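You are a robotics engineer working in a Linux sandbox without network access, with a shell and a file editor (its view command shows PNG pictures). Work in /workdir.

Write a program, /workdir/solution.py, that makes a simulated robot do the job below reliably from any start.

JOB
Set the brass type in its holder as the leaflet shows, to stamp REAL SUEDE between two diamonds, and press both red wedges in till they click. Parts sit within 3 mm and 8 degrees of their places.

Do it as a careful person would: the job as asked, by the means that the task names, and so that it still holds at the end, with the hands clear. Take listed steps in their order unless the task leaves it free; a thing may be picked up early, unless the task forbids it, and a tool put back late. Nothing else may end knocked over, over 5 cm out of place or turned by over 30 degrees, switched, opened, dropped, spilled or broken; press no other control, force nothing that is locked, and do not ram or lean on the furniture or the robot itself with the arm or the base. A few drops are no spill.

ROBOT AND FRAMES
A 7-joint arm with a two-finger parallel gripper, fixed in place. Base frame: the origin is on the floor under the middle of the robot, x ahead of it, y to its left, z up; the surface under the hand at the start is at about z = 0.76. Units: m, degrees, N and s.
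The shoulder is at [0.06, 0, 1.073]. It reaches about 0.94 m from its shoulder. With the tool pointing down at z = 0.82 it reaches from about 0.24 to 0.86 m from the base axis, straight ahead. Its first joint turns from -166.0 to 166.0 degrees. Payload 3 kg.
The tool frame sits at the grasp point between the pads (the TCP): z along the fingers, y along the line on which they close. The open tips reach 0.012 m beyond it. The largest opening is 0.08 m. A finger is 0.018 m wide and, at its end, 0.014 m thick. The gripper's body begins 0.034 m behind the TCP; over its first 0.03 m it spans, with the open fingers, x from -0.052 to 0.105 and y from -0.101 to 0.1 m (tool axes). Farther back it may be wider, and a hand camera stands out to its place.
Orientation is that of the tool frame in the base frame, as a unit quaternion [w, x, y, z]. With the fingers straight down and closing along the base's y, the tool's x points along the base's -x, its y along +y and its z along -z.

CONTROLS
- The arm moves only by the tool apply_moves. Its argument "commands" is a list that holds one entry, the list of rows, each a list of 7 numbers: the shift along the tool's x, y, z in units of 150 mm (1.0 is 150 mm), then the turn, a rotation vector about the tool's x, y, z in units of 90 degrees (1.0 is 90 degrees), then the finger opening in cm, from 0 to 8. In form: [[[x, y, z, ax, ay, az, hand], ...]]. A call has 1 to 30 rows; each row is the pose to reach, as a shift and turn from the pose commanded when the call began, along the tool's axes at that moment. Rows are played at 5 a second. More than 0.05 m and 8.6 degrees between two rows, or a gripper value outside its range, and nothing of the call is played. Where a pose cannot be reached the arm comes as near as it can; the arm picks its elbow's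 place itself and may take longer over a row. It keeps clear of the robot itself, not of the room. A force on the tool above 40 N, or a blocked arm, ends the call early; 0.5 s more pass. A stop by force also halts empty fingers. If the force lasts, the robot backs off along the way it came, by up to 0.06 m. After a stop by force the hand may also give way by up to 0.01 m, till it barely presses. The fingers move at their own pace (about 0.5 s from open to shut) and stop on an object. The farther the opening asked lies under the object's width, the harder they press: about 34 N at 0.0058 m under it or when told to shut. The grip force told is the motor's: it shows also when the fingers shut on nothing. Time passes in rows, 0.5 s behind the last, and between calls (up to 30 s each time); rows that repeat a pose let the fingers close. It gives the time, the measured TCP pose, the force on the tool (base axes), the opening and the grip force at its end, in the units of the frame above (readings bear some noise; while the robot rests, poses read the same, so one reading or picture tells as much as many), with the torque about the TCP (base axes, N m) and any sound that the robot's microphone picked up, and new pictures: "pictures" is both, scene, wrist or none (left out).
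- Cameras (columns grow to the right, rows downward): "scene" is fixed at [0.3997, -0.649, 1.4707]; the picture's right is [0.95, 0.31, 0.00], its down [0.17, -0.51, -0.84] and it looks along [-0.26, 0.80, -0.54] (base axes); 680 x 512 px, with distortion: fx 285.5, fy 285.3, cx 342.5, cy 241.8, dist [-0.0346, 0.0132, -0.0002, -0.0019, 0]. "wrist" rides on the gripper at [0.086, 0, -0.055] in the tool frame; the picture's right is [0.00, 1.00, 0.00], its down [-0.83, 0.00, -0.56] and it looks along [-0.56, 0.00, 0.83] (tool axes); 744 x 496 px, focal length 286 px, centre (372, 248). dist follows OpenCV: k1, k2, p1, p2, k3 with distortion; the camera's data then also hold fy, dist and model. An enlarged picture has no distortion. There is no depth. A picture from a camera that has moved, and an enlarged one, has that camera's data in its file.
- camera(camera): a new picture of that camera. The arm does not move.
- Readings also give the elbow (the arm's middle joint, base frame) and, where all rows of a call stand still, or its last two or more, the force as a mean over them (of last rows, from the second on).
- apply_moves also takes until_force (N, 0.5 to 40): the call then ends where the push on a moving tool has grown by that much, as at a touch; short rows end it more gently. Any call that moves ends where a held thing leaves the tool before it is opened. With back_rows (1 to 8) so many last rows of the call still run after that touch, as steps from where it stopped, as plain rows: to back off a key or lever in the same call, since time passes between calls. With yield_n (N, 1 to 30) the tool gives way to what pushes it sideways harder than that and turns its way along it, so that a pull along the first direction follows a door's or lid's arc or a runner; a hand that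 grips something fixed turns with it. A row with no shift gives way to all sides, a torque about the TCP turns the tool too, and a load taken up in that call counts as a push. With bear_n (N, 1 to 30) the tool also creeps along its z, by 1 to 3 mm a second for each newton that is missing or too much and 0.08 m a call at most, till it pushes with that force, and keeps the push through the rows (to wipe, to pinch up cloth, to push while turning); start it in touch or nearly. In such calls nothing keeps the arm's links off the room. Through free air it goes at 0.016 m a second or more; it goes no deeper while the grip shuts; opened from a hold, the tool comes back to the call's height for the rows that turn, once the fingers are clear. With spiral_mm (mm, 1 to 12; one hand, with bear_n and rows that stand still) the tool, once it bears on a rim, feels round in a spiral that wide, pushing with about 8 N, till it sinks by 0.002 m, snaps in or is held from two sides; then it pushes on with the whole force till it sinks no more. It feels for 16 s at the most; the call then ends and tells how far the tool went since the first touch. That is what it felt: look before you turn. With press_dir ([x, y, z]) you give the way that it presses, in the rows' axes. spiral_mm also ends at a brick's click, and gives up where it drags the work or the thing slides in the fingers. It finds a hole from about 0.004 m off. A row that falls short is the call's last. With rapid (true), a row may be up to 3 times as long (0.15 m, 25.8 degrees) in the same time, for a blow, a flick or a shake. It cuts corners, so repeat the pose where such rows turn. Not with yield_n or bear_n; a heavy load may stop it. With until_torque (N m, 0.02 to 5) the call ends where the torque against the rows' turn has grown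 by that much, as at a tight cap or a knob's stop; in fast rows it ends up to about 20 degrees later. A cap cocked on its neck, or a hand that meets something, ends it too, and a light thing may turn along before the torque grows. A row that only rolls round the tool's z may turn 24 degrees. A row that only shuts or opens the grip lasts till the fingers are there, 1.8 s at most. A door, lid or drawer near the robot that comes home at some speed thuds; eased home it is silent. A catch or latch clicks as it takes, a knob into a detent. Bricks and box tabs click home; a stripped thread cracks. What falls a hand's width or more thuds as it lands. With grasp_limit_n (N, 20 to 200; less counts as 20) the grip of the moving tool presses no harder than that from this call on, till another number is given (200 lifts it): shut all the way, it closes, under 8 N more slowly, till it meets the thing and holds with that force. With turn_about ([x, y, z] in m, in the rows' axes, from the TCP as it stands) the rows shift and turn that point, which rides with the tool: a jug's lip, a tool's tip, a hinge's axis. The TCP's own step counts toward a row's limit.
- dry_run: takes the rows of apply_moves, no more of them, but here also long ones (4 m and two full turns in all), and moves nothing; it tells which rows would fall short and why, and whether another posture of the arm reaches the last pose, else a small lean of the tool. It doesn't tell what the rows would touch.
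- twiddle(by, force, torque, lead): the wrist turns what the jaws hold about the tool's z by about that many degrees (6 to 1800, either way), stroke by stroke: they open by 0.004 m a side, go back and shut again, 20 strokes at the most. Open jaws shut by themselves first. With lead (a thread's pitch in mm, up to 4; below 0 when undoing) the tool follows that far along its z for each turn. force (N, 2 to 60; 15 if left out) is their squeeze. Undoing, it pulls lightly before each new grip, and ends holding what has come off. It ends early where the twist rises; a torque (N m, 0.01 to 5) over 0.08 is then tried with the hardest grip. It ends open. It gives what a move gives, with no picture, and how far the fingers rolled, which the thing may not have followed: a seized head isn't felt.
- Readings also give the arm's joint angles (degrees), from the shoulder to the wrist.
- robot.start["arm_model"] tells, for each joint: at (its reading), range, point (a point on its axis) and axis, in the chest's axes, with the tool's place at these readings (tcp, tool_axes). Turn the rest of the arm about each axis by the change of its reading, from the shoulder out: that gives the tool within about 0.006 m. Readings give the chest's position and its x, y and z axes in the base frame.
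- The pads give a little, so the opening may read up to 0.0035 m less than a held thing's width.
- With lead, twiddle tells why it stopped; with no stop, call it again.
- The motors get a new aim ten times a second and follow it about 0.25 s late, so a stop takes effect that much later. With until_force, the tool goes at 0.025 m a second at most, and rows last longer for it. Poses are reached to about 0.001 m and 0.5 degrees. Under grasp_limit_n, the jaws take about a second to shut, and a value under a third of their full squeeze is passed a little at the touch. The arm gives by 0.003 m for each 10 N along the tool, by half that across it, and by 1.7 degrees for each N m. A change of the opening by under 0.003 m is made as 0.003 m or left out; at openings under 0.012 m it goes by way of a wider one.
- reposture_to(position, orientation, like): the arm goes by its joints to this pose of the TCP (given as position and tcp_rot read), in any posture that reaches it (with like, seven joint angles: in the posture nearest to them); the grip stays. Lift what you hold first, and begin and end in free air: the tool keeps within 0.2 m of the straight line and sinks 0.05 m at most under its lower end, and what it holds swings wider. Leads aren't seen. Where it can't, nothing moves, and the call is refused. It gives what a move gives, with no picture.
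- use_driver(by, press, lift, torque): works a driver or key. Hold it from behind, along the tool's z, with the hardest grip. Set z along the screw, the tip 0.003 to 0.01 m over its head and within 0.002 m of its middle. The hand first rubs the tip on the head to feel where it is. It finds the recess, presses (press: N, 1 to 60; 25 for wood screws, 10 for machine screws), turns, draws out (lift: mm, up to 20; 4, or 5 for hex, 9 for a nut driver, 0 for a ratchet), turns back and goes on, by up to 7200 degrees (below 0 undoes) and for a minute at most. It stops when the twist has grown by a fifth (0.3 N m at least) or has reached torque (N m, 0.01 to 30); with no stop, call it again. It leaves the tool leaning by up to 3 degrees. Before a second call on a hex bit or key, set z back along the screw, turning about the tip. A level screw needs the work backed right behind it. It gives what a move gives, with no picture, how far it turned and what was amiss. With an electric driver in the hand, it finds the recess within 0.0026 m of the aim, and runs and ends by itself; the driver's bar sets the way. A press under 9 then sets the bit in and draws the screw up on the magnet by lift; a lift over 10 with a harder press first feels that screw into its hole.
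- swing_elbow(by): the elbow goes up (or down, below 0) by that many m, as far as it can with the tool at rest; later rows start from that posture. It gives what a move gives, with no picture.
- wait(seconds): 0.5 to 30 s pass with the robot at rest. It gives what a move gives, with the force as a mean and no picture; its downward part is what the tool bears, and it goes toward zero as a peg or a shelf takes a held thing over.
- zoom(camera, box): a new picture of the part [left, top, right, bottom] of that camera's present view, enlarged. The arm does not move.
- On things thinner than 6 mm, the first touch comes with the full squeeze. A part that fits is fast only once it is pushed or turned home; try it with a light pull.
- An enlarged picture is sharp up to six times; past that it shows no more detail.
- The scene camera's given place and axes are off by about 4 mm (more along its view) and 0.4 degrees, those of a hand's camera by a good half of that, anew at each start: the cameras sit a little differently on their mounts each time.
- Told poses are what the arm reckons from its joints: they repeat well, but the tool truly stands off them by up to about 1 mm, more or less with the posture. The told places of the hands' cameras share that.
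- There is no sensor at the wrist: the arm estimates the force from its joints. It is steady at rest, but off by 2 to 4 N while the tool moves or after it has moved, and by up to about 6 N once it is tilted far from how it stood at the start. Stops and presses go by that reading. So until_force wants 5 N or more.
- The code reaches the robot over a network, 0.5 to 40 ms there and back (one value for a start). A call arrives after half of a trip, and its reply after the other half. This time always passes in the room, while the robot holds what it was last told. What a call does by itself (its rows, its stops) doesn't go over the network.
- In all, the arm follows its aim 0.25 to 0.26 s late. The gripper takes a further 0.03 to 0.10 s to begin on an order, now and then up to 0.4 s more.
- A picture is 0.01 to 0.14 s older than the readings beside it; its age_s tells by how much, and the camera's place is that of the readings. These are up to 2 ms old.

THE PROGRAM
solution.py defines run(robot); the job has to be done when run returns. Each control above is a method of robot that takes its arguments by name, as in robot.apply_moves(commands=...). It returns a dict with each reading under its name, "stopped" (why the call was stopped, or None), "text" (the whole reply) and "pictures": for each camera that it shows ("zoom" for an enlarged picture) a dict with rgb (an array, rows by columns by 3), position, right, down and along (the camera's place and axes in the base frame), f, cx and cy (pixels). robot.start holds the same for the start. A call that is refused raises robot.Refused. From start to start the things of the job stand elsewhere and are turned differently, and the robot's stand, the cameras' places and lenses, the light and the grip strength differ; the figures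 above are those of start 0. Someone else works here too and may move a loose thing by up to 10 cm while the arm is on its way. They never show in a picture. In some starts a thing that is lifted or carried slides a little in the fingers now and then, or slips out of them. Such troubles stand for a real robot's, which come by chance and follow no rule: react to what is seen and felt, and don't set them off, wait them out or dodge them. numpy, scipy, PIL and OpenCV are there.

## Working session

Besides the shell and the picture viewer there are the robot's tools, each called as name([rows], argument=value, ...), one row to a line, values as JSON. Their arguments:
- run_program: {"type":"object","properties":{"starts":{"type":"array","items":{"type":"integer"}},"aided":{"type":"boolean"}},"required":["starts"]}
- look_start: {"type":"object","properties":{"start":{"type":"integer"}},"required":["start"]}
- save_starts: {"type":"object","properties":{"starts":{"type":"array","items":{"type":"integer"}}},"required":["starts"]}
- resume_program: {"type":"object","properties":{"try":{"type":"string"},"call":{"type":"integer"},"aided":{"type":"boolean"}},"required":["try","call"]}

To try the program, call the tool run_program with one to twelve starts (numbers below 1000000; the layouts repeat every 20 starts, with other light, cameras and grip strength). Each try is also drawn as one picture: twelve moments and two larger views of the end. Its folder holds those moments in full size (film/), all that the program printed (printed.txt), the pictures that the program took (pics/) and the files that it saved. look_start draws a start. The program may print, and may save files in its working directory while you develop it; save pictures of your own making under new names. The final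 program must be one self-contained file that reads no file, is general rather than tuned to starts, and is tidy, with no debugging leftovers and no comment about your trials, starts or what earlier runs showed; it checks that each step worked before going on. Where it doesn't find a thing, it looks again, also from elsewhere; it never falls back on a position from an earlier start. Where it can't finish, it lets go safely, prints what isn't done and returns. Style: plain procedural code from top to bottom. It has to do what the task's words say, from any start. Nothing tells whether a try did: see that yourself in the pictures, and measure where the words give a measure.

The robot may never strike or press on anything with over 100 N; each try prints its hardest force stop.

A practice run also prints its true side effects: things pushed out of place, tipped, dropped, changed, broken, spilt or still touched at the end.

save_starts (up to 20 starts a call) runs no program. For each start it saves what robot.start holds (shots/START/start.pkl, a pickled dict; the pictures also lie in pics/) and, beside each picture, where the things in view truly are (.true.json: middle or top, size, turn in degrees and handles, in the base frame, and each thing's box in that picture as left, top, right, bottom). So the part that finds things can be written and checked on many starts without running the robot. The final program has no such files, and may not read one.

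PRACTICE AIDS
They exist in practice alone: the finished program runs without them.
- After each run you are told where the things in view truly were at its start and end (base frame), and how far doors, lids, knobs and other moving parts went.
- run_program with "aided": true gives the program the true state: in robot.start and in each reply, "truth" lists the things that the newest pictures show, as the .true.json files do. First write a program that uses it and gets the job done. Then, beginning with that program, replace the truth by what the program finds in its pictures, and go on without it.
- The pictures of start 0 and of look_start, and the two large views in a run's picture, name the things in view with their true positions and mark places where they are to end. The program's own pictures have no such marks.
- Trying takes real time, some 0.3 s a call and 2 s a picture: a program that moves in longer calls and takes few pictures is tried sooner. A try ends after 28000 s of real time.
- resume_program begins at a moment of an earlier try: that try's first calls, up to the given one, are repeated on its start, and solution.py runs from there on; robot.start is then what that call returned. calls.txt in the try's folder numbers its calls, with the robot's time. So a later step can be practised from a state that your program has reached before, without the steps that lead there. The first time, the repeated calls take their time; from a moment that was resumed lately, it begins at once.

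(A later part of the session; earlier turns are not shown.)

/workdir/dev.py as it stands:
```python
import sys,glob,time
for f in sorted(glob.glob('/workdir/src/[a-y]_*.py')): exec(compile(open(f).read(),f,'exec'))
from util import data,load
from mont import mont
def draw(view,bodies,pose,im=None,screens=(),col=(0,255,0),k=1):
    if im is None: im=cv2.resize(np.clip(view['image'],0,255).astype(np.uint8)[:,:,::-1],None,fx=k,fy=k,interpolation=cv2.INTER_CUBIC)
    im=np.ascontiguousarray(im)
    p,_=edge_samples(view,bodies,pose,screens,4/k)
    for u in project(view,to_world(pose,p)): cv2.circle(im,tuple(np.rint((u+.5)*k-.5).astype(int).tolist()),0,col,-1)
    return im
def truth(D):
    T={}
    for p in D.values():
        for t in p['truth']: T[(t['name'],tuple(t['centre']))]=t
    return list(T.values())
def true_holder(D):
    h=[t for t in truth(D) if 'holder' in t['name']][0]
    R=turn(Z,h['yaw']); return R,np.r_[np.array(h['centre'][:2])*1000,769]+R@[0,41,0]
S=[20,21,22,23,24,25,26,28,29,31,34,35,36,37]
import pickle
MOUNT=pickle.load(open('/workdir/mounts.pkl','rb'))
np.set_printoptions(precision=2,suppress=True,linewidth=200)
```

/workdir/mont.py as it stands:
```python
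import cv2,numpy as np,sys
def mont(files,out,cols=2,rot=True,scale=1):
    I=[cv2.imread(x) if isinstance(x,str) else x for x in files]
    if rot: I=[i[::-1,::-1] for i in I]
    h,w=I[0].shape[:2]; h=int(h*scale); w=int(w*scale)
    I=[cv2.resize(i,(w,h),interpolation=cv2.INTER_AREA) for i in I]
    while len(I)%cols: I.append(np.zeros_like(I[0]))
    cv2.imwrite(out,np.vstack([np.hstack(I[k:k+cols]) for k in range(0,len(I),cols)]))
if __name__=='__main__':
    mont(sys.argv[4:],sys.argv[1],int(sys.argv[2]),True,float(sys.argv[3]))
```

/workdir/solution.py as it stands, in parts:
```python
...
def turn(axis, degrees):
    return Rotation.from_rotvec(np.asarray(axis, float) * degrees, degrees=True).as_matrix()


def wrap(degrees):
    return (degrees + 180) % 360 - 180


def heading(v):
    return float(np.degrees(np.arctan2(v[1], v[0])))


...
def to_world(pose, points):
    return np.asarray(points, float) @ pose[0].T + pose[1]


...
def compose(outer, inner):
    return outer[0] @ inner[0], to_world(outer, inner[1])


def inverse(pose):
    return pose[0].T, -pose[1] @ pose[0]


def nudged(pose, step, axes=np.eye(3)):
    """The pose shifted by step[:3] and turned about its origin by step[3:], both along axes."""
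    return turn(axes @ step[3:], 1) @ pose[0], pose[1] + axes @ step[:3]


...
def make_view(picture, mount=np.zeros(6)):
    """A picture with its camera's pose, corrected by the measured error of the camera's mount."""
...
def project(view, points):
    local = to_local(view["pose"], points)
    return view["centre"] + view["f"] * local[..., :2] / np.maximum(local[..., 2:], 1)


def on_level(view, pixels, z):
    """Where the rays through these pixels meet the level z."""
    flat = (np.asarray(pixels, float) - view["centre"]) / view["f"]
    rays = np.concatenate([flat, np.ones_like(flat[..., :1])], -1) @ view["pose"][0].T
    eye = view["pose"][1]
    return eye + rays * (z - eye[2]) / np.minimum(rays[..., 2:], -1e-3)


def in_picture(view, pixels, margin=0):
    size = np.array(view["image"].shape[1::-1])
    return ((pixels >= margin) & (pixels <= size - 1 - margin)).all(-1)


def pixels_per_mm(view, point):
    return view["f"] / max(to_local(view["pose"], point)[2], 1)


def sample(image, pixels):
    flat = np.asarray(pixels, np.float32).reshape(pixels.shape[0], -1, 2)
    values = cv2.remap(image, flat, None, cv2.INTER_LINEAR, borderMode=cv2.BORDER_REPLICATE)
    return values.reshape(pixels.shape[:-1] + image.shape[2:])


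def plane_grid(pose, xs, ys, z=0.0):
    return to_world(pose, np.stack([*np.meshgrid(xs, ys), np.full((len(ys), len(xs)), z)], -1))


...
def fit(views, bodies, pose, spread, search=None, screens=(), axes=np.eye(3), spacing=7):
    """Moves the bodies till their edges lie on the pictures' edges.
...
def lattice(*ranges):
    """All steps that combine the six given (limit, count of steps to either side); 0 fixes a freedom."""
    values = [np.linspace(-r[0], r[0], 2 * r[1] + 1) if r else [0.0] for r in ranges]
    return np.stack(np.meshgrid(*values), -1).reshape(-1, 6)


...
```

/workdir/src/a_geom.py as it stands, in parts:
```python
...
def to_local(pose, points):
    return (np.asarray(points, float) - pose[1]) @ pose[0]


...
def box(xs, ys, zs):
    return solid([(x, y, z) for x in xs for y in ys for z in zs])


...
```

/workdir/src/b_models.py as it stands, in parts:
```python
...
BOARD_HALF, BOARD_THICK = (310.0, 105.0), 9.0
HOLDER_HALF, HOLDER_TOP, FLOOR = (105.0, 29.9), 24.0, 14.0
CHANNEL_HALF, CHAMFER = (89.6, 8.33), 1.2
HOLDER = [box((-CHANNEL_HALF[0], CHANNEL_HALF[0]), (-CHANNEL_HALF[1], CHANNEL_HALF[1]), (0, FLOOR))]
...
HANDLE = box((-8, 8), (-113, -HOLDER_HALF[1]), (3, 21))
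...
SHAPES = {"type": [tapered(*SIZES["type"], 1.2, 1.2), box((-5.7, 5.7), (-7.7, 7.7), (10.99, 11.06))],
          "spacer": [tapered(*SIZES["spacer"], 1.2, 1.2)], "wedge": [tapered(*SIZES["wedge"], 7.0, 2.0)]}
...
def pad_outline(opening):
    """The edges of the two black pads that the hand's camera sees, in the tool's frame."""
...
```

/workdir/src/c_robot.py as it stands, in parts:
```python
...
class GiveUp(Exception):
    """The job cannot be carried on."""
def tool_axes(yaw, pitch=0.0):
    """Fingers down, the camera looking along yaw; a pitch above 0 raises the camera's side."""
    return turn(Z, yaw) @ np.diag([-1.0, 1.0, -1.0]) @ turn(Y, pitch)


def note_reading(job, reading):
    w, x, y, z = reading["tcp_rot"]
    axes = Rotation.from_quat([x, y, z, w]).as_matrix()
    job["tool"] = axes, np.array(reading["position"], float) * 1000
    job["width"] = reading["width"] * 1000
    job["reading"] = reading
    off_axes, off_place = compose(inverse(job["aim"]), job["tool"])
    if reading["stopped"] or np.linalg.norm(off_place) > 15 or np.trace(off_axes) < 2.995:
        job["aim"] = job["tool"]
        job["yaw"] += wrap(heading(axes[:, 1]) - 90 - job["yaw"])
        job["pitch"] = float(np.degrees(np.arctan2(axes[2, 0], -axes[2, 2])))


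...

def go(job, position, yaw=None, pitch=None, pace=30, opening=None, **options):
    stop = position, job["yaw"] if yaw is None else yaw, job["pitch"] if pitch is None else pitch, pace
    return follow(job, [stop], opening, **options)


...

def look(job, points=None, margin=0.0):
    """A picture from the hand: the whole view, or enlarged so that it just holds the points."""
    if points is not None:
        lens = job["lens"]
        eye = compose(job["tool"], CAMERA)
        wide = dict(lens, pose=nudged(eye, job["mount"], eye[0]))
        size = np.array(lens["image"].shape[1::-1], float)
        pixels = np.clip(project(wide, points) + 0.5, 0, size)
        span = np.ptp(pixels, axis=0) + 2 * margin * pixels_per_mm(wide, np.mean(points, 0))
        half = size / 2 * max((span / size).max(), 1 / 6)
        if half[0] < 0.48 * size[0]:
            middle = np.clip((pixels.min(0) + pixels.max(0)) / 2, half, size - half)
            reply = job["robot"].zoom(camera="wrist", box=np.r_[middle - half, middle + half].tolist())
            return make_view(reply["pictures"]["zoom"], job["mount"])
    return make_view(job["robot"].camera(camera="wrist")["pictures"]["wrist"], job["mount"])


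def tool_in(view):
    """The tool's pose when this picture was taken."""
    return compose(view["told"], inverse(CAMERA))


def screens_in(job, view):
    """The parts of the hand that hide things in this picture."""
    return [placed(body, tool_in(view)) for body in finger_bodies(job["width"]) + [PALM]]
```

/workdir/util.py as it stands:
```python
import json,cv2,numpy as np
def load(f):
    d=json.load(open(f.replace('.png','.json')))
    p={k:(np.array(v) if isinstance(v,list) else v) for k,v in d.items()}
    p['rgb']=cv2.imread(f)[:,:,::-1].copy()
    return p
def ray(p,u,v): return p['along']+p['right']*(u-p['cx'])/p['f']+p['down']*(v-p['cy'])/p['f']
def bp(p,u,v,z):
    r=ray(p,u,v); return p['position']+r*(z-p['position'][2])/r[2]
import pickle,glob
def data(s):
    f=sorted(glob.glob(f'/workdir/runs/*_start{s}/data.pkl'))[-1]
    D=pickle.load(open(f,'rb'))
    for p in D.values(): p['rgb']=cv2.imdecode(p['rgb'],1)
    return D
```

```bash
cd /workdir && python3 - <<'EOF'
import re
s=open('src/c_robot.py').read()
old=s[s.index('def note_reading'):s.index('def go(job')]
new='''def note_reading(job, reading, loaded=False):
    """Keeps a reading. Rows count from the last aim, which is taken anew where the tool is off it."""
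    w, x, y, z = reading["tcp_rot"]
    axes = Rotation.from_quat([x, y, z, w]).as_matrix()
    job["tool"] = axes, np.array(reading["position"], float) * 1000
    job["width"] = reading["width"] * 1000
    job["reading"] = reading
    off_axes, off_place = compose(inverse(job["aim"]), job["tool"])
    astray = np.linalg.norm(off_place) > 1.2 or Rotation.from_matrix(off_axes).magnitude() > np.radians(0.7)
    if reading["stopped"] or (astray and not loaded):
        job["aim"] = job["tool"]
        job["yaw"] += wrap(heading(axes[:, 1]) - 90 - job["yaw"])
        job["pitch"] = float(np.degrees(np.arctan2(axes[2, 0], -axes[2, 2])))


def stance(job):
    """Where the tool is aimed: (position, yaw, pitch)."""
    return job["aim"][1], job["yaw"], job["pitch"]


def pose_of(stop):
    return tool_axes(stop[1], stop[2]), np.asarray(stop[0], float)


def between(start, stop, pace):
    """Evenly spaced stances after start, up to stop, at most pace mm and 7.5 degrees apart."""
    first, last = np.r_[start], np.r_[stop]
    count = int(max(np.linalg.norm((last - first)[:3]) / pace, np.linalg.norm((last - first)[3:]) / 7.5)) + 1
    return [(row[:3], row[3], row[4]) for row in np.linspace(first, last, count + 1)[1:]]


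def rows_to(job, path):
    back = inverse(job["aim"])
    return [[*(shift / 150).tolist(), *(Rotation.from_matrix(axes).as_rotvec(degrees=True) / 90).tolist(),
             job["opening"] / 10] for axes, shift in (compose(back, pose_of(stop)) for stop in path)]


def follow(job, stops, pace=30, loaded=False, **options):
    """Takes the tool through the stances, pausing at each. Tells whether nothing stopped it."""
    path = []
    for start, stop in zip([stance(job)] + stops, stops):
        path += path[-1:] + between(start, stop, pace)
    for first in range(0, len(path), 30):
        part = path[first:first + 30]
        reading = job["robot"].apply_moves(commands=[rows_to(job, part)], **options)
        job["aim"], (job["yaw"], job["pitch"]) = pose_of(part[-1]), part[-1][1:]
        note_reading(job, reading, loaded or first + 30 < len(path))
        if reading["stopped"]:
            return False
    return True


'''
s=s.replace(old,new)
old=s[s.index('def go(job'):s.index('def look(job')]
new='''def go(job, position, yaw=None, pitch=None, **options):
    stop = position, job["yaw"] if yaw is None else yaw, job["pitch"] if pitch is None else pitch
    return follow(job, [stop], **options)


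def set_fingers(job, opening, rows=3, loaded=False, **options):
    job["opening"] = opening
    reading = job["robot"].apply_moves(commands=[rows_to(job, [stance(job)] * rows)], **options)
    note_reading(job, reading, loaded)


'''
s=s.replace(old,new)
open('src/c_robot.py','w').write(s)
EOF
cat > src/d_site.py <<'EOF'


# ---------------------------------------------------------------- finding the holder and the room around it

BENCH_LEVEL = 760.0
LOOKOUT_HEIGHT, SURVEY_HEIGHT, REACH = 430.0, 330.0, 860.0


def tints(image):
    """Yellowness and brightness, in a form that a camera's exposure and colour cast only shift."""
    green, blue = np.log(image[..., 1] + 10), np.log(image[..., 2] + 10)
    return np.dstack([green - blue, 0.6 * green]).astype(np.float32)


def holder_guesses(view):
    """Poses at which a wide picture looks like the grey holder with its dark handle on pale wood."""
    xs, ys = np.meshgrid(np.arange(-126, 127, 3.0), np.arange(-126, 46, 3.0))
    pattern = np.full(xs.shape + (3,), (190, 175, 135), np.float32)
    pattern[(np.abs(xs) < HOLDER_HALF[0]) & (np.abs(ys) < HOLDER_HALF[1])] = 175, 190, 210
    pattern[(np.abs(xs) < CHANNEL_HALF[0]) & (np.abs(ys) < CHANNEL_HALF[1])] = 120, 130, 145
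    pattern[(np.abs(xs) < 8) & (ys > -113) & (ys < -45)] = 100, 75, 65
    pattern = tints(cv2.GaussianBlur(pattern, (0, 0), 1))
    image, span = tints(view["image"]), np.arange(-540, 541, 3.0)
    middle = on_level(view, view["centre"] * [1, 0.7], BENCH_LEVEL + BOARD_THICK)
    guesses = []
    for yaw in range(0, 360, 4):
        frame = turn(Z, yaw), middle
        grid = plane_grid(frame, span, span, HOLDER_TOP - 4)
        pixels = project(view, grid)
        scores = cv2.matchTemplate(sample(image, pixels), pattern, cv2.TM_CCOEFF_NORMED)
        usable = ndimage.binary_erosion(in_picture(view, pixels), iterations=12)
        usable &= np.hypot(grid[..., 0], grid[..., 1]) < REACH
        scores *= usable[42:, 42:][:scores.shape[0], :scores.shape[1]]
        row, column = np.unravel_index(scores.argmax(), scores.shape)
        origin = to_world(frame, [span[column] - xs[0, 0], span[row] - ys[0, 0], 0])
        guesses.append((scores.max(), (frame[0], origin)))
    fitted = []
    for score, pose in sorted(guesses, key=lambda guess: -guess[0])[:25]:
        pose, share, _ = fit([view], HOLDER + [HANDLE], pose, (5, 5, 0, 0, 0, 3),
                             lattice((6, 3), (6, 3), 0, 0, 0, (3, 3)), axes=pose[0], spacing=3)
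        fitted.append((score + share, pose))
    return max(fitted, key=lambda guess: guess[0])


def holder_corners(pose):
    return to_world(pose, np.vstack([body["corners"] for body in HOLDER]))


def yaw_near(yaw, position):
    """The same direction as yaw, counted so that the wrist is as far as can be from its stops."""
    middle = heading(position - SHOULDER) + WRIST_MIDDLE
    return middle + wrap(yaw - middle)


def find_holder(job):
    """Looks down from high up, from one side after another, till a close look confirms the holder."""
    top = BENCH_LEVEL + LOOKOUT_HEIGHT
    go(job, np.r_[job["aim"][1][:2], top])
    first = heading(job["aim"][1])
    for swing, radius in ((0, 360), (-30, 400), (30, 400), (0, 500), (70, 400), (35, 400), (-20, 400), (-70, 400)):
        bearing = np.clip(first + swing, -150, 150)
        go(job, turn(Z, bearing) @ [radius, 0, top], bearing, 0)
        score, pose = holder_guesses(look(job))
        if score < 0.8:
            continue
        above = to_world(pose, [0, -20, SURVEY_HEIGHT])
        go(job, above, yaw_near(heading(pose[0][:, 1]), above))
        view = look(job, holder_corners(pose), 25)
        pose, share, _ = fit([view], HOLDER, pose, (8, 8, 5, 0, 0, 2),
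                             lattice((14, 10), (14, 10), 0, 0, 0, (1.5, 2)), axes=pose[0])
        if share > 0.45:
            job["holder"] = pose
            return
    raise GiveUp("the holder was not found")


def calibrate(job):
    """Measures how the camera sits on its mount, from its own pads and three views of the holder."""
    holder, pads, sights = job["holder"], [], []
    ahead = yaw_near(heading(holder[0][:, 1]), holder[1])
    go(job, to_world(holder, [0, -20, 120]), ahead)
    for opening in (24, 80):
        set_fingers(job, opening, 5)
        outline = pad_outline(job["width"])
        view = look(job, to_world(job["tool"], outline["corners"]), 10)
        tool = tool_in(view)
        matches = fit([view], [outline], tool, (4, 4, 4, 0, 0, 0), lattice((9, 13), (9, 13), (9, 13), 0, 0, 0),
                      axes=tool[0], spacing=4)[2]
        pads += [(tool, 3, match) for match in matches]
    for swing, forward in ((-75, -20), (0, 20), (85, -20)):
        go(job, to_world(holder, [0, 0, 120]) + forward * turn(Z, ahead + swing)[:, 0], ahead + swing)
        view = look(job, holder_corners(holder), 12)
        sights += fit([view], HOLDER, holder, (6, 6, 6, 0.5, 0.5, 1), lattice((12, 12), (12, 12), (10, 8), 0, 0, 0),
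                      screens_in(job, view))[2]

    def misses(errors):
        moved, out = nudged(holder, np.r_[errors[6:9], 0, 0, errors[9]]), []
        for pose, weight, (view, points, pixels, normals, trust) in pads + [(moved, 1, s) for s in sights]:
            mounted = dict(view, pose=nudged(view["told"], errors[:6], view["told"][0]))
            across = ((project(mounted, to_world(pose, points)) - pixels) * normals).sum(1)
            out.append(weight * across * np.sqrt(trust) / pixels_per_mm(view, pose[1]))
        return np.concatenate(out)

    result = least_squares(misses, np.zeros(10), loss="soft_l1", f_scale=0.3)
    job["mount"] = result.x[:6]
    job["holder"] = nudged(holder, np.r_[result.x[6:9], 0, 0, result.x[9]])
    return float(np.sqrt(np.mean(result.fun ** 2)))
EOF
cat >> src/b_models.py <<'EOF'

SHOULDER = np.array([60, 0, 1073.0])
WRIST_MIDDLE, WRIST_PLAY = 45.0, 150.0
EOF
cat > e2.py <<'EOF'
import pickle
np.set_printoptions(precision=2,suppress=True,linewidth=200)
def pack(v): return dict(v,image=cv2.imencode('.png',v['image'].round().astype(np.uint8))[1])
def run(robot):
    job={'robot':robot,'yaw':0.0,'pitch':0.0,'opening':80,'mount':np.zeros(6),'aim':(np.eye(3),np.zeros(3)),'lens':make_view(robot.start['pictures']['wrist'])}
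    note_reading(job,robot.start)
    find_holder(job); e=calibrate(job); H=job['holder']; print(e,job['mount'],H[1],heading(H[0][:,0]))
    V={}; T={}
    def grab():
        for t in job['robot'].camera(camera='wrist').get('truth',[]): T[(t['name'],tuple(t['centre']))]=t
    ahead=yaw_near(heading(H[0][:,1]),H[1])
    go(job,to_world(H,[0,-20,SURVEY_HEIGHT]),ahead)
    for i,x in enumerate((-250,0,250)):
        for n,dx,dy in(('y',0,50),('x',50,0),('r',0,0)):
            go(job,to_world(H,[x+dx,-45+dy,SURVEY_HEIGHT]),ahead); V[f'{n}{i}']=pack(look(job))
        V[f's{i}']=pack(look(job,to_world(H,[[x-140,-175,0],[x+140,-175,0],[x,130,10]])))
        grab()
        if i!=1:
          for j,(dx,y) in enumerate(((-60,-95),(60,-95),(-60,0),(60,0))):
            V[f'z{i}{j}']=pack(look(job,to_world(H,[[x*.9+dx,y,20]])))
    back=robot.dry_run(commands=[rows_to(job,[(to_world(H,[0,0,100]),45,0),(to_world(H,[0,0,100]),-100,0),(to_world(H,[0,700,100]),45,0)])])
    open('dry.txt','w').write(repr(back))
    pickle.dump((V,list(T.values()),H,job['mount']),open('v.pkl','wb'))
EOF
cat src/[a-d]_*.py e2.py > solution.py
```

```text
(no output)
```

run_program(starts=[21,24,25,34], aided=true)

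```text
start 21: the program ran to its end; ended at 39 s after 50 calls; force stops 0; side effects: none; picture: runs/011_start21/film.png
truly, at the start (base frame, m): diamond type middle [0.35, 0.672, 0.781], turned -45.0 degrees; letter r type middle [0.537, 0.299, 0.781], turned -45.0 degrees; letter e type middle [0.262, 0.6, 0.781], turned 171.0 degrees; letter a type middle [0.243, 0.687, 0.781], turned -45.0 degrees; letter l type middle [0.361, 0.636, 0.781], turned -112.0 degrees; blank spacer middle [0.57, 0.399, 0.778], turned 36.0 degrees; letter s type middle [0.583, 0.346, 0.781], turned -45.0 degrees; letter u type middle [0.303, 0.626, 0.781], turned -45.0 degrees; letter e type middle [0.27, 0.635, 0.781], turned -133.0 degrees; letter d type middle [0.518, 0.332, 0.781], turned 147.0 degrees; letter e type middle [0.63, 0.392, 0.781], turned -45.0 degrees; diamond type middle [0.6, 0.423, 0.781], turned -45.0 degrees; red locking wedge middle [0.32, 0.591, 0.777], turned 0.0 degrees; red locking wedge middle [0.64, 0.272, 0.777], turned -12.0 degrees; letter p type middle [0.553, 0.376, 0.781], turned -45.0 degrees; letter o type middle [0.598, 0.238, 0.781], turned -45.0 degrees
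truly, at the end (base frame, m): diamond type middle [0.35, 0.672, 0.781], turned -45.0 degrees; letter r type middle [0.537, 0.299, 0.781], turned -45.0 degrees; letter e type middle [0.262, 0.6, 0.781], turned 171.0 degrees; letter a type middle [0.243, 0.687, 0.781], turned -45.0 degrees; letter l type middle [0.361, 0.636, 0.781], turned -112.0 degrees; blank spacer middle [0.57, 0.399, 0.778], turned 36.0 degrees; letter s type middle [0.583, 0.346, 0.781], turned -45.0 degrees; letter u type middle [0.303, 0.626, 0.781], turned -45.0 degrees; letter e type middle [0.27, 0.635, 0.781], turned -133.0 degrees; letter d type middle [0.518, 0.332, 0.781], turned 147.0 degrees; letter e type middle [0.63, 0.392, 0.781], turned -45.0 degrees; diamond type middle [0.6, 0.423, 0.781], turned -45.0 degrees; red locking wedge middle [0.32, 0.591, 0.777], turned 0.0 degrees; red locking wedge middle [0.64, 0.272, 0.777], turned -12.0 degrees; letter f type middle [0.614, 0.315, 0.781], turned -45.0 degrees; letter o type middle [0.598, 0.238, 0.781], turned -45.0 degrees
0.2012295594014885 [-1.64  0.15 -4.98 -0.04  0.12  0.17] [467.92 510.44 769.26] -44.84698186679063

start 24: the program ran to its end; ended at 41 s after 50 calls; force stops 0; side effects: none; picture: runs/011_start24/film.png
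truly, at the start (base frame, m): diamond type middle [0.304, 0.704, 0.781], turned -174.0 degrees; letter r type middle [0.511, 0.346, 0.781], turned -62.0 degrees; letter e type middle [0.221, 0.614, 0.781], turned -45.0 degrees; letter a type middle [0.22, 0.729, 0.781], turned -168.0 degrees; letter l type middle [0.35, 0.657, 0.781], turned -147.0 degrees; blank spacer middle [0.682, 0.341, 0.766], turned -44.0 degrees; letter s type middle [0.548, 0.381, 0.781], turned -45.0 degrees; letter u type middle [0.268, 0.661, 0.781], turned -45.0 degrees; letter e type middle [0.238, 0.692, 0.781], turned -45.0 degrees; letter d type middle [0.471, 0.365, 0.781], turned -45.0 degrees; letter e type middle [0.586, 0.436, 0.781], turned 67.0 degrees; diamond type middle [0.564, 0.458, 0.781], turned -45.0 degrees; red locking wedge middle [0.298, 0.631, 0.779], turned -45.0 degrees; red locking wedge middle [0.609, 0.32, 0.779], turned -45.0 degrees; type holder middle [0.404, 0.517, 0.781], turned -45.0 degrees; type board middle [0.408, 0.521, 0.764], turned -45.0 degrees
truly, at the end (base frame, m): diamond type middle [0.304, 0.704, 0.781], turned -174.0 degrees; letter r type middle [0.511, 0.346, 0.781], turned -62.0 degrees; letter e type middle [0.221, 0.614, 0.781], turned -45.0 degrees; letter l type middle [0.35, 0.657, 0.781], turned -147.0 degrees; blank spacer middle [0.682, 0.341, 0.766], turned -44.0 degrees; letter s type middle [0.548, 0.381, 0.781], turned -45.0 degrees; letter u type middle [0.268, 0.661, 0.781], turned -45.0 degrees; letter e type middle [0.238, 0.692, 0.781], turned -45.0 degrees; letter d type middle [0.471, 0.365, 0.781], turned -45.0 degrees; letter e type middle [0.586, 0.436, 0.781], turned 67.0 degrees; diamond type middle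 [0.564, 0.458, 0.781], turned -45.0 degrees; red locking wedge middle [0.298, 0.631, 0.779], turned -45.0 degrees; red locking wedge middle [0.609, 0.32, 0.779], turned -45.0 degrees; letter f type middle [0.578, 0.351, 0.781], turned -45.0 degrees; letter o type middle [0.562, 0.274, 0.781], turned -45.0 degrees; letter p type middle [0.518, 0.412, 0.781], turned -45.0 degrees
0.16963492809811462 [ 1.11  1.95 -3.87  0.07 -0.04 -0.04] [431.36 545.79 768.65] -44.88239872115504

start 25: the program ran to its end; ended at 42 s after 50 calls; force stops 0; side effects: none; picture: runs/011_start25/film.png
truly, at the start (base frame, m): diamond type middle [0.314, 0.567, 0.781], turned -45.0 degrees; letter r type middle [0.508, 0.184, 0.781], turned 53.0 degrees; letter e type middle [0.221, 0.473, 0.781], turned -45.0 degrees; letter a type middle [0.17, 0.614, 0.766], turned -47.0 degrees; letter l type middle [0.345, 0.536, 0.781], turned -45.0 degrees; blank spacer middle [0.667, 0.256, 0.778], turned -11.0 degrees; letter s type middle [0.548, 0.24, 0.781], turned -45.0 degrees; letter u type middle [0.268, 0.52, 0.781], turned -45.0 degrees; letter e type middle [0.237, 0.55, 0.781], turned -45.0 degrees; letter d type middle [0.484, 0.227, 0.781], turned 146.0 degrees; letter e type middle [0.587, 0.269, 0.781], turned 143.0 degrees; diamond type middle [0.564, 0.317, 0.781], turned -45.0 degrees; red locking wedge middle [0.298, 0.489, 0.779], turned -45.0 degrees; red locking wedge middle [0.609, 0.179, 0.779], turned -45.0 degrees; letter b type middle [0.252, 0.443, 0.781], turned -45.0 degrees; type holder middle [0.404, 0.376, 0.781], turned -45.0 degrees
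truly, at the end (base frame, m): diamond type middle [0.314, 0.567, 0.781], turned -45.0 degrees; letter r type middle [0.508, 0.184, 0.781], turned 53.0 degrees; letter e type middle [0.221, 0.473, 0.781], turned -45.0 degrees; letter a type middle [0.17, 0.614, 0.766], turned -47.0 degrees; letter l type middle [0.345, 0.536, 0.781], turned -45.0 degrees; blank spacer middle [0.667, 0.256, 0.778], turned -11.0 degrees; letter s type middle [0.548, 0.24, 0.781], turned -45.0 degrees; letter u type middle [0.268, 0.52, 0.781], turned -45.0 degrees; letter e type middle [0.237, 0.55, 0.781], turned -45.0 degrees; letter d type middle [0.484, 0.227, 0.781], turned 146.0 degrees; letter e type middle [0.587, 0.269, 0.781], turned 143.0 degrees; diamond type middle [0.564, 0.317, 0.781], turned -45.0 degrees; red locking wedge middle [0.298, 0.489, 0.779], turned -45.0 degrees; red locking wedge middle [0.609, 0.179, 0.779], turned -45.0 degrees; letter f type middle [0.578, 0.21, 0.781], turned -45.0 degrees; letter o type middle [0.562, 0.132, 0.781], turned -45.0 degrees
0.2084846867991242 [ 0.77 -0.72  3.97 -0.14  0.06  0.08] [432.3  404.83 769.07] -44.70046246896682

start 34: the program ran to its end; ended at 38 s after 50 calls; force stops 0; side effects: none; picture: runs/011_start34/film.png
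truly, at the start (base frame, m): diamond type middle [0.223, 0.634, 0.781], turned 91.0 degrees; letter r type middle [0.431, 0.264, 0.781], turned -45.0 degrees; letter e type middle [0.151, 0.544, 0.781], turned -45.0 degrees; letter a type middle [0.136, 0.651, 0.781], turned -45.0 degrees; letter l type middle [0.274, 0.607, 0.781], turned -45.0 degrees; blank spacer middle [0.636, 0.315, 0.769], turned 175.0 degrees; letter s type middle [0.477, 0.31, 0.781], turned -45.0 degrees; letter u type middle [0.197, 0.59, 0.781], turned -45.0 degrees; letter e type middle [0.167, 0.621, 0.781], turned -45.0 degrees; letter d type middle [0.4, 0.294, 0.781], turned -45.0 degrees; letter e type middle [0.524, 0.357, 0.781], turned -45.0 degrees; diamond type middle [0.494, 0.387, 0.781], turned -45.0 degrees; red locking wedge middle [0.228, 0.56, 0.779], turned -45.0 degrees; red locking wedge middle [0.538, 0.25, 0.779], turned -45.0 degrees; letter p type middle [0.447, 0.341, 0.781], turned -45.0 degrees; letter f type middle [0.508, 0.28, 0.781], turned -45.0 degrees
truly, at the end (base frame, m): diamond type middle [0.223, 0.634, 0.781], turned 91.0 degrees; letter r type middle [0.431, 0.264, 0.781], turned -45.0 degrees; letter e type middle [0.151, 0.544, 0.781], turned -45.0 degrees; letter a type middle [0.136, 0.651, 0.781], turned -45.0 degrees; letter l type middle [0.274, 0.607, 0.781], turned -45.0 degrees; blank spacer middle [0.636, 0.315, 0.769], turned 175.0 degrees; letter s type middle [0.477, 0.31, 0.781], turned -45.0 degrees; letter u type middle [0.197, 0.59, 0.781], turned -45.0 degrees; letter e type middle [0.167, 0.621, 0.781], turned -45.0 degrees; letter d type middle [0.4, 0.294, 0.781], turned -45.0 degrees; letter e type middle [0.524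, 0.357, 0.781], turned -45.0 degrees; diamond type middle [0.494, 0.387, 0.781], turned -45.0 degrees; red locking wedge middle [0.228, 0.56, 0.779], turned -45.0 degrees; red locking wedge middle [0.538, 0.25, 0.779], turned -45.0 degrees; letter f type middle [0.508, 0.28, 0.781], turned -45.0 degrees; letter o type middle [0.491, 0.203, 0.781], turned -45.0 degrees
0.2234372396321978 [-0.71  1.42  0.8   0.12 -0.    0.1 ] [362.66 474.87 769.44] -45.09105120939214
```

```bash
cd /workdir && cat runs/011_start21/dry.txt | cut -c1-1500; echo; cat >> dev.py <<'EOF'
def vload(s,run='*'):
    V,T,H,m=pickle.load(open(sorted(glob.glob(f'/workdir/runs/{run}_start{s}/v.pkl'))[-1],'rb'))
    for v in V.values(): v['image']=cv2.imdecode(v['image'],1).astype(np.float32)
    return V,T,H,m
EOF
cat > t10.py <<'EOF'
from dev import *
def heights_seen(frame, view, partner):
    """For a grid on the board's level: how high the surface is that the first view sees there (nan: unsure)."""
    eye, other = to_local(frame, view["pose"][1]), to_local(frame, partner["pose"][1])
    base = other - eye
    local = compose(frame, (turn(Z, heading(base)), eye * [1, 1, 0]))
    grain, span = 1.5, np.arange(-520, 521, 1.5)
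    grid = plane_grid(local, span, span)
    pair = [sample(v["image"], project(v, grid)).astype(np.uint8) for v in (view, partner)]
    matcher = cv2.StereoSGBM_create(-32, 128, 5, P1=600, P2=3600, disp12MaxDiff=1, uniquenessRatio=8,
                                    speckleWindowSize=100, speckleRange=1)
    shift = matcher.compute(*pair) / 16 * grain
    heights = np.where(shift > -47, eye[2] * shift / (shift + np.linalg.norm(base) + 1e-6), np.nan)
    return local, heights
def cloud(frame, view, partners):
    pixels = np.stack(np.meshgrid(np.arange(8, 736, 1.5), np.arange(4, 318, 1.5)), -1)
    ground = on_level(view, pixels, frame[1][2])
    found = []
    for partner in partners:
        local, heights = heights_seen(frame, view, partner)
        at = (to_local(local, ground)[..., :2] + 520) / 1.5
        found.append(ndimage.map_coordinates(heights, [at[..., 1], at[..., 0]], order=0, cval=np.nan))
    sure = np.abs(found[0] - found[1]) < 10
    eye = view["pose"][1]
    share = np.mean(found, 0)[sure] / (eye[2] - frame[1][2])
    return to_local(frame, ground[sure] + share[:, None] * (eye - ground[sure]))
I=[]
for s in(21,24,25,34):
    V,T,H,m=vload(s); hm=np.full((125,250),-60.); t=time.time()
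    for i in range(3):
        P=cloud(H,V[f'r{i}'],[V[f'x{i}'],V[f'y{i}']])
        ix=((P[:,0]+500)/4).astype(int); iy=((300-P[:,1])/4).astype(int); k=(ix>=0)&(ix<250)&(iy>=0)&(iy<125)
        np.maximum.at(hm,(iy[k],ix[k]),P[k,2])
    c=cv2.applyColorMap(np.clip((hm+20)*1.0,0,255).astype(np.uint8),cv2.COLORMAP_TURBO); c[hm<-50]=0
    I.append(cv2.resize(c,None,fx=3,fy=3,interpolation=cv2.INTER_NEAREST)); print(time.time()-t)
    if s==24: print(hm[36:60:2,40:130:5].round())
mont(I,'/tmp/a.png',2,False)
EOF
python3 t10.py
```

```text
{'stopped': None, 'text': 'would fall short: row 3 (row 3: the arm is stretched; short by 0.546 m and 113.0 degrees; no clear posture reaches the last pose from here)', 'would fall short': 'row 3 (row 3: the arm is stretched; short by 0.546 m and 113.0 degrees; no clear posture reaches the last pose from here)', 'truth': [{'name': 'diamond type', 'centre': [0.35, 0.672, 0.781], 'size': [0.012, 0.016, 0.023], 'yaw': -45.0, 'tilt': 0, 'foot_top_z': [0.769, 0.792]}, {'name': 'letter r type', 'centre': [0.537, 0.299, 0.781], 'size': [0.012, 0.016, 0.023], 'yaw': -45.0, 'tilt': 0, 'foot_top_z': [0.769, 0.792]}, {'name': 'letter e type', 'centre': [0.262, 0.6, 0.781], 'size': [0.012, 0.016, 0.023], 'yaw': 171.0, 'tilt': 0, 'foot_top_z': [0.769, 0.792]}, {'name': 'letter a type', 'centre': [0.243, 0.687, 0.781], 'size': [0.012, 0.016, 0.023], 'yaw': -45.0, 'tilt': 0, 'foot_top_z': [0.769, 0.792]}, {'name': 'letter l type', 'centre': [0.361, 0.636, 0.781], 'size': [0.012, 0.016, 0.023], 'yaw': -112.0, 'tilt': 0, 'foot_top_z': [0.769, 0.792]}, {'name': 'blank spacer', 'centre': [0.57, 0.399, 0.778], 'size': [0.012, 0.016, 0.019], 'yaw': 36.0, 'tilt': 0, 'foot_top_z': [0.769, 0.788]}, {'name': 'letter s type', 'centre': [0.583, 0.346, 0.781], 'size':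 [0.012, 0.016, 0.023], 'yaw': -45.0, 'tilt': 0, 'foot_top_z': [0.769, 0.792]}, {'name': 'letter u type', 'centre': [0.303, 0.626, 0.781], 'size': [0.012, 0.016, 0.023], 'yaw': -45.0, 'tilt': 0, 'foot_top_z': [0.769, 0.792]}, {'name': 'lett

1.0197277069091797
0.9890389442443848
[[ 74. -60.  70.  76.  73. -60. -60.  62.  66.  64.  63.  57.  41.  11.   1.   1.  -3.  -0.]
 [ 78.  79.  79.  79.  78. -60.  72.  72.  69.  66.  62.  55.  41.   7.   0.   1.  -1.   2.]
 [-60.  83.  81.  78.  77.  75.  75.  73.  72.  68.  63.  55.  43.  30.  -0.   1.  -6.  -8.]
 [-60. -60.  85.  86.  85.  80.  78.  76.  74.  69.  65.  55.  46.  29.  -3.  -7.  -9.  -9.]
 [-60. -60.  80.  84.  86.  83.  81.  78.  74.  71.  67.  57.  45.  22.  -4.  -7.  -9.  -9.]
 [  4.   3. -60.  -0.  87.  78.  82.  81.  79.  74.  67.  60.  48.  30.  -1.  -6.  -7.  -8.]
 [  3.   6.   4.  -0. -60.  -1. -60.  80.  75.  70.   7.  55.  47.  21.  -3.  -6.  -9.  -6.]
 [ -6.  -4.  -4.  -3.  -1.  -0. -60. -60.  -4. -60.   5.   8.   1.  -0.  -5.  -7.  -7.  -5.]
 [-10.  -6.  -2.  -2.  -1.   3.  -4.   2.  -0.   6.   6.  -1.  -1.  -3.  -3.  -6.  -7.  -5.]
 [-10.  -5.  -2.  -8.  -9.  -3.  -4.  -2.  -1.  -5.   1.   0.  -2.  -7.  -1.  -7.  -6.  -4.]
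 [-10.  -4.  -1.  -1.  -1.  -3.  -3.  -2.  -3.  -2.  -2.   1.   1.  -1.  -1.  -2.  -1.  -3.]
 [-10.  -5.  -1.   0.   0.  -0.  -1.   1.   1.   1.   1.  12.   2.   4.   0.   2.   4.   3.]]
0.9753329753875732
0.9783222675323486
```

View /tmp/a.png

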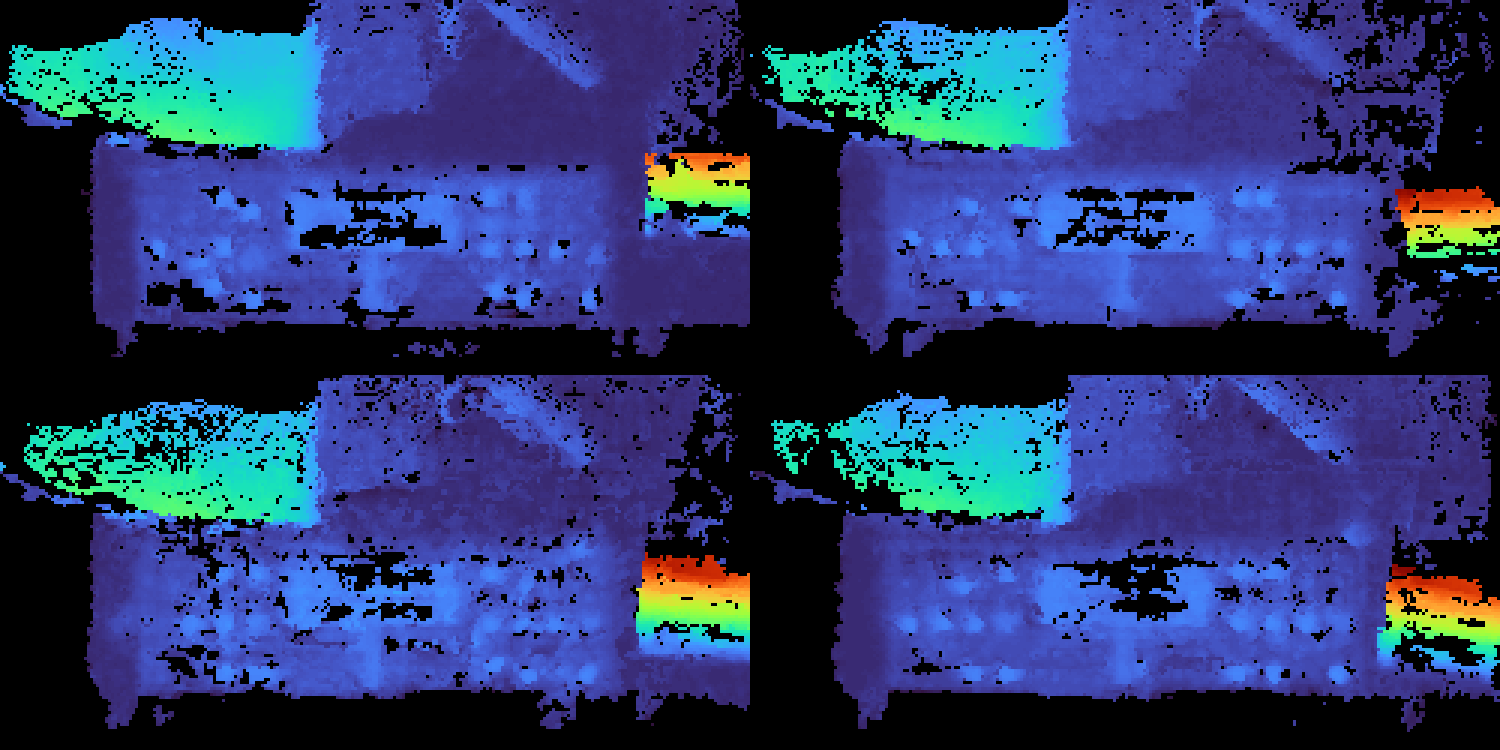

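```bash
cd /workdir
cat > t11.py <<'EOF'
from dev import *
G={}
for s in(21,24,25,34):
    V,T,H,m=vload(s)
    for t in T:
        if 'type' in t['name'] and t['size'][0]==0.012 and not t['tilt']:
            P=turn(Z,t['yaw']),np.r_[np.array(t['centre'][:2])*1000,H[1][2]+11]
            for n,v in V.items():
                if n[0]=='z' and in_picture(v,project(v,P[1]),70):
                    p,sh,_=fit([v],SHAPES['type'],P,(2,2,0,0,0,2),lattice((3,8),(3,8),0,0,0,0),spacing=4)
                    g=sample(v['image'],project(v,plane_grid(p,np.arange(-8,8.01,.125),np.arange(10,-10.01,-.125),12.2)))
                    G.setdefault(t['name'].split()[-2],[]).append((g,sh,s))
pickle.dump(G,open('/tmp/G.pkl','wb'))
print({k:(len(v),round(min(x[1] for x in v),2)) for k,v in G.items()})
rows=[]
for k in sorted(G):
    L=G[k]; I=[np.mean([x[0] for x in L],0)]+[L[i][0] for i in np.linspace(0,len(L)-1,4).astype(int)]
    rows.append(np.vstack(I))
cv2.imwrite('/tmp/a.png',np.hstack(rows).astype(np.uint8)[:,:,::-1])
EOF
python3 t11.py; ls runs/005_start0/pics | head -30
```

```text
{'diamond': (8, 0.68), 'r': (4, 0.6), 'e': (10, 0.69), 'a': (2, 0.68), 'l': (4, 0.69), 's': (2, 0.68), 'u': (3, 0.68), 'd': (4, 0.67), 'b': (4, 0.75), 'f': (2, 0.64), 'o': (4, 0.61)}
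000_scene.json
000_scene.png
000_wrist.json
000_wrist.png
002_wrist.json
002_wrist.png
004_zoom.json
004_zoom.png
005_zoom.json
005_zoom.png
006_zoom.json
006_zoom.png
007_zoom.json
007_zoom.png
008_zoom.json
008_zoom.png
010_wrist.json
010_wrist.png
012_zoom.json
012_zoom.png
013_zoom.json
013_zoom.png
014_zoom.json
014_zoom.png
015_wrist.json
015_wrist.png
016_zoom.json
016_zoom.png
017_wrist.json
017_wrist.png
```

View /tmp/a.png

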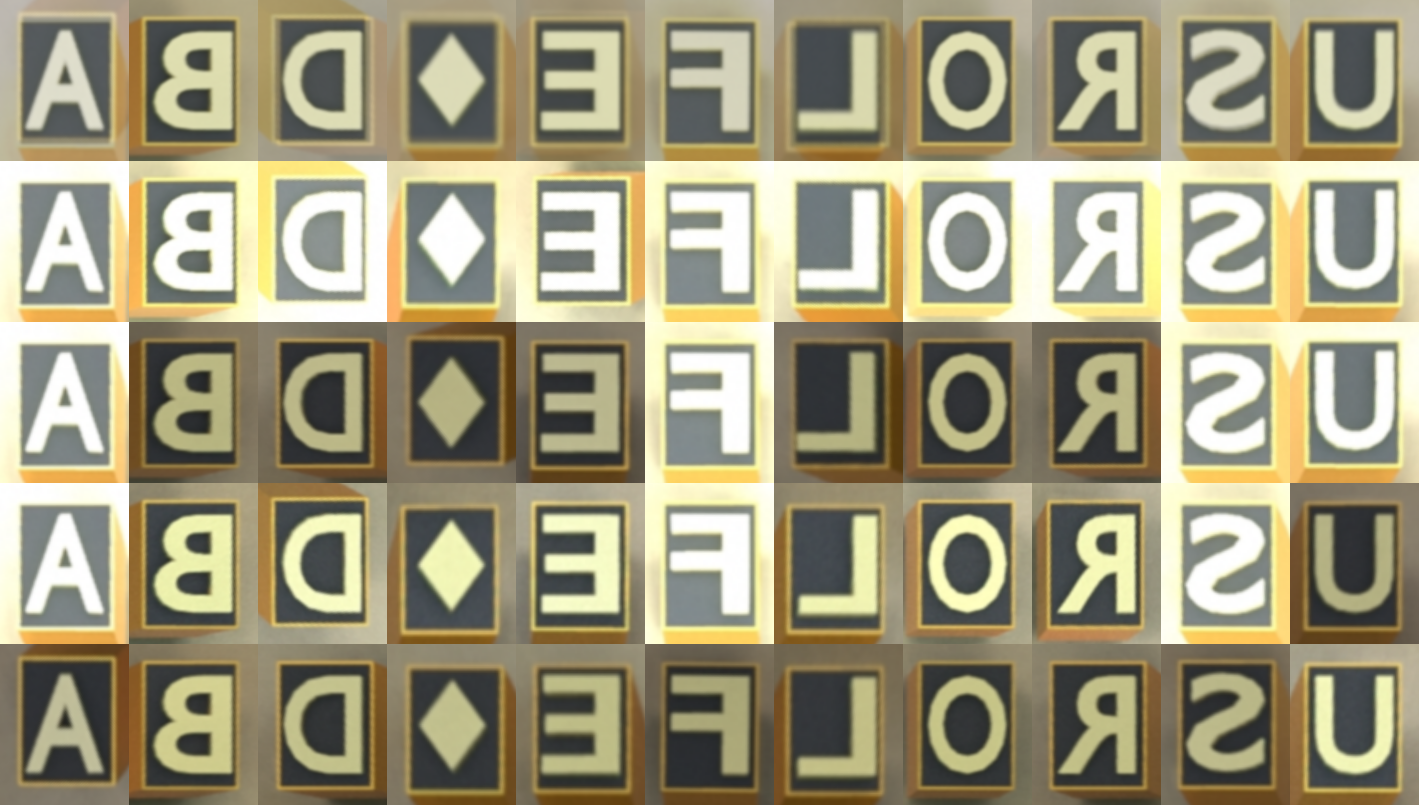

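```bash
cd /workdir && cat > e3.py <<'EOF'
import pickle
np.set_printoptions(precision=2,suppress=True,linewidth=200)
def pack(v): return dict(v,image=cv2.imencode('.png',v['image'].round().astype(np.uint8))[1])
def run(robot):
    job={'robot':robot,'yaw':0.0,'pitch':0.0,'opening':80,'mount':np.zeros(6),'aim':(np.eye(3),np.zeros(3)),'lens':make_view(robot.start['pictures']['wrist'])}
    note_reading(job,robot.start)
    find_holder(job); e=calibrate(job); H=job['holder']; print(e,job['mount'],H[1],heading(H[0][:,0]))
    V={}; T={}
    go(job,to_world(H,[0,-20,110]),45)
    for n,x,y in(('b',-155,-101),('e',-198,-101),('u',-198,-35),('a',-284,-35),('l',-155,31),('diamond',155,31),('p',155,-35),('s',198,-35),('f',241,-35),('r',198,-101),('d',155,-101),('o',284,-101)):
        yaw=45 if x<230 else 0
        go(job,to_world(H,[x,y,100])+turn(Z,yaw)@[75,0,0],yaw) if x<230 and y<0 else go(job,to_world(H,[x,y,130])+turn(Z,135 if x>0 else -45)@[75,0,0],135 if x>0 else -45)
        V[n]=pack(look(job,to_world(H,[[x,y,22]]),12))
        go(job,job['aim'][1]*[1,1,0]+[0,0,900])
    pickle.dump((V,list(T.values()),H,job['mount']),open('v.pkl','wb'))
EOF
cat src/[a-d]_*.py e3.py > solution.py
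```

```text
(no output)
```

run_program(starts=[13])

```text
start 13: the program ran to its end; ended at 68 s after 53 calls; force stops 0; side effects: none; picture: runs/012_start13/film.png
truly, at the start (base frame, m): diamond type middle [0.244, 0.637, 0.781], turned -45.0 degrees; letter r type middle [0.431, 0.264, 0.781], turned -45.0 degrees; letter e type middle [0.15, 0.544, 0.781], turned -45.0 degrees; letter a type middle [0.136, 0.651, 0.781], turned -45.0 degrees; letter l type middle [0.274, 0.607, 0.781], turned -45.0 degrees; blank spacer middle [0.583, 0.295, 0.778], turned -50.0 degrees; letter s type middle [0.477, 0.311, 0.781], turned -45.0 degrees; letter u type middle [0.197, 0.591, 0.781], turned -45.0 degrees; letter e type middle [0.167, 0.621, 0.781], turned -45.0 degrees; letter d type middle [0.415, 0.302, 0.781], turned 162.0 degrees; letter e type middle [0.524, 0.357, 0.781], turned -45.0 degrees; diamond type middle [0.493, 0.388, 0.781], turned -45.0 degrees; red locking wedge middle [0.227, 0.56, 0.779], turned -45.0 degrees; red locking wedge middle [0.538, 0.25, 0.779], turned -45.0 degrees; letter f type middle [0.508, 0.28, 0.781], turned -45.0 degrees; letter o type middle [0.491, 0.203, 0.781], turned -45.0 degrees
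truly, at the end (base frame, m): diamond type middle [0.244, 0.637, 0.781], turned -45.0 degrees; letter r type middle [0.431, 0.264, 0.781], turned -45.0 degrees; letter e type middle [0.15, 0.544, 0.781], turned -45.0 degrees; letter a type middle [0.136, 0.651, 0.781], turned -45.0 degrees; letter l type middle [0.274, 0.607, 0.781], turned -45.0 degrees; blank spacer middle [0.583, 0.295, 0.778], turned -50.0 degrees; letter s type middle [0.477, 0.311, 0.781], turned -45.0 degrees; letter u type middle [0.197, 0.591, 0.781], turned -45.0 degrees; letter e type middle [0.167, 0.621, 0.781], turned -45.0 degrees; letter d type middle [0.415, 0.302, 0.781], turned 162.0 degrees; letter e type middle [0.524, 0.357, 0.781], turned -45.0 degrees; diamond type middle [0.493, 0.388, 0.781], turned -45.0 degrees; red locking wedge middle [0.227, 0.56, 0.779], turned -45.0 degrees; red locking wedge middle [0.538, 0.25, 0.779], turned -45.0 degrees; letter f type middle [0.508, 0.28, 0.781], turned -45.0 degrees; letter o type middle [0.491, 0.203, 0.781], turned -45.0 degrees
0.2142746145906198 [-0.51  0.88  0.62  0.38  0.05 -0.09] [361.65 475.2  769.55] -44.88761236319772
```

```bash
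cd /workdir && cat > t12.py <<'EOF'
from dev import *
V,T,H,m=vload(13)
I=[];out={}
for n,x,y,a in(('b',-155,-101,0),('e',-198,-101,0),('u',-198,-35,0),('a',-284,-35,0),('l',-155,31,0),('diamond',155,31,0),('p',155,-35,0),('s',198,-35,0),('f',241,-35,0),('r',198,-101,0),('d',160,-85,-153),('o',284,-101,0)):
    v=V[n]; P=compose(H,(turn(Z,a),np.array([x,y,11.])))
    rim=[box((-5.7,5.7),(-7.7,7.7),(10.99,11.06)),box((-6,6),(-8,8),(-11,11))]
    p,sh,_=fit([v],rim,P,(2,2,0,0,0,2),lattice((2.5,12),(2.5,12),0,0,0,(1,1)),spacing=4)
    xs,ys=np.arange(-7,7.001,.05),np.arange(9,-9.001,-.05)
    g=sample(v['image'],project(v,plane_grid(p,xs,ys,12.2)))
    inner=g[34:-34,34:-34,1]; lo,hi=np.percentile(inner,15),np.percentile(inner,85)
    lo,hi=np.median(inner[inner<(lo+hi)/2]),np.percentile(inner[inner>(lo+hi)/2],70)
    b=(g[...,1]>lo+.55*(hi-lo)).astype(np.uint8); b[:34]=0;b[-34:]=0;b[:,:34]=0;b[:,-34:]=0
    C=[c for c in cv2.findContours(b,cv2.RETR_CCOMP,cv2.CHAIN_APPROX_NONE)[0] if cv2.contourArea(c)>500]
    im=np.ascontiguousarray(g.astype(np.uint8)[:,:,::-1]); polys=[]
    for c in C:
        q=cv2.approxPolyDP(c,3.0,True); cv2.polylines(im,[q],True,(0,0,255)); polys.append(np.c_[xs[q[:,0,0]],ys[q[:,0,1]]])
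    al=np.vstack(polys); print(n,round(sh,2),round(pixels_per_mm(v,p[1]),1),to_local(p,v['pose'][1]),al.min(0),al.max(0),[len(q) for q in polys])
    out[n]=polys; I.append(im)
pickle.dump(out,open('glyphs.pkl','wb'))
mont(I,'/tmp/a.png',6,False)
EOF
python3 t12.py
```

```text
b 0.94 13.7 [  1.    -9.81 144.33] [-4.75 -6.  ] [4.75 6.  ] [16, 7, 8]
e 0.95 13.7 [  1.49  -9.36 144.33] [-4.75 -6.  ] [4.75 5.95] [12]
u 0.91 13.7 [  1.86  -9.76 143.83] [-4.75 -6.  ] [4.75 5.95] [19]
a 0.85 13.7 [  0.86 -10.8  144.23] [-4.75 -6.05] [4.7  6.05] [8, 4]
l 0.95 11.4 [ -9.33  -0.56 174.23] [-4.75 -6.  ] [4.75 6.  ] [6]
diamond 0.92 11.4 [  9.64   0.19 174.33] [-4.  -5.5] [4.  5.5] [4]
p 0.93 13.7 [  0.6  -10.76 143.63] [-4.75 -6.  ] [4.75 6.  ] [12, 8]
s 0.93 13.8 [  1.56  -9.61 143.53] [-4.75 -6.  ] [4.75 5.95] [28]
f 0.93 11.5 [ 10.14  -0.71 173.63] [-4.8 -6. ] [4.75 6.  ] [12]
r 0.95 13.7 [  0.41  -9.79 144.22] [-4.75 -6.  ] [4.75 6.  ] [16, 7]
d 0.81 12.8 [ 15.35  20.56 144.52] [-5.3 -7.3] [4.75 6.1 ] [14]
o 0.91 11.5 [  9.24   2.2  174.23] [-4.75 -6.  ] [4.75 6.  ] [16, 16]
```

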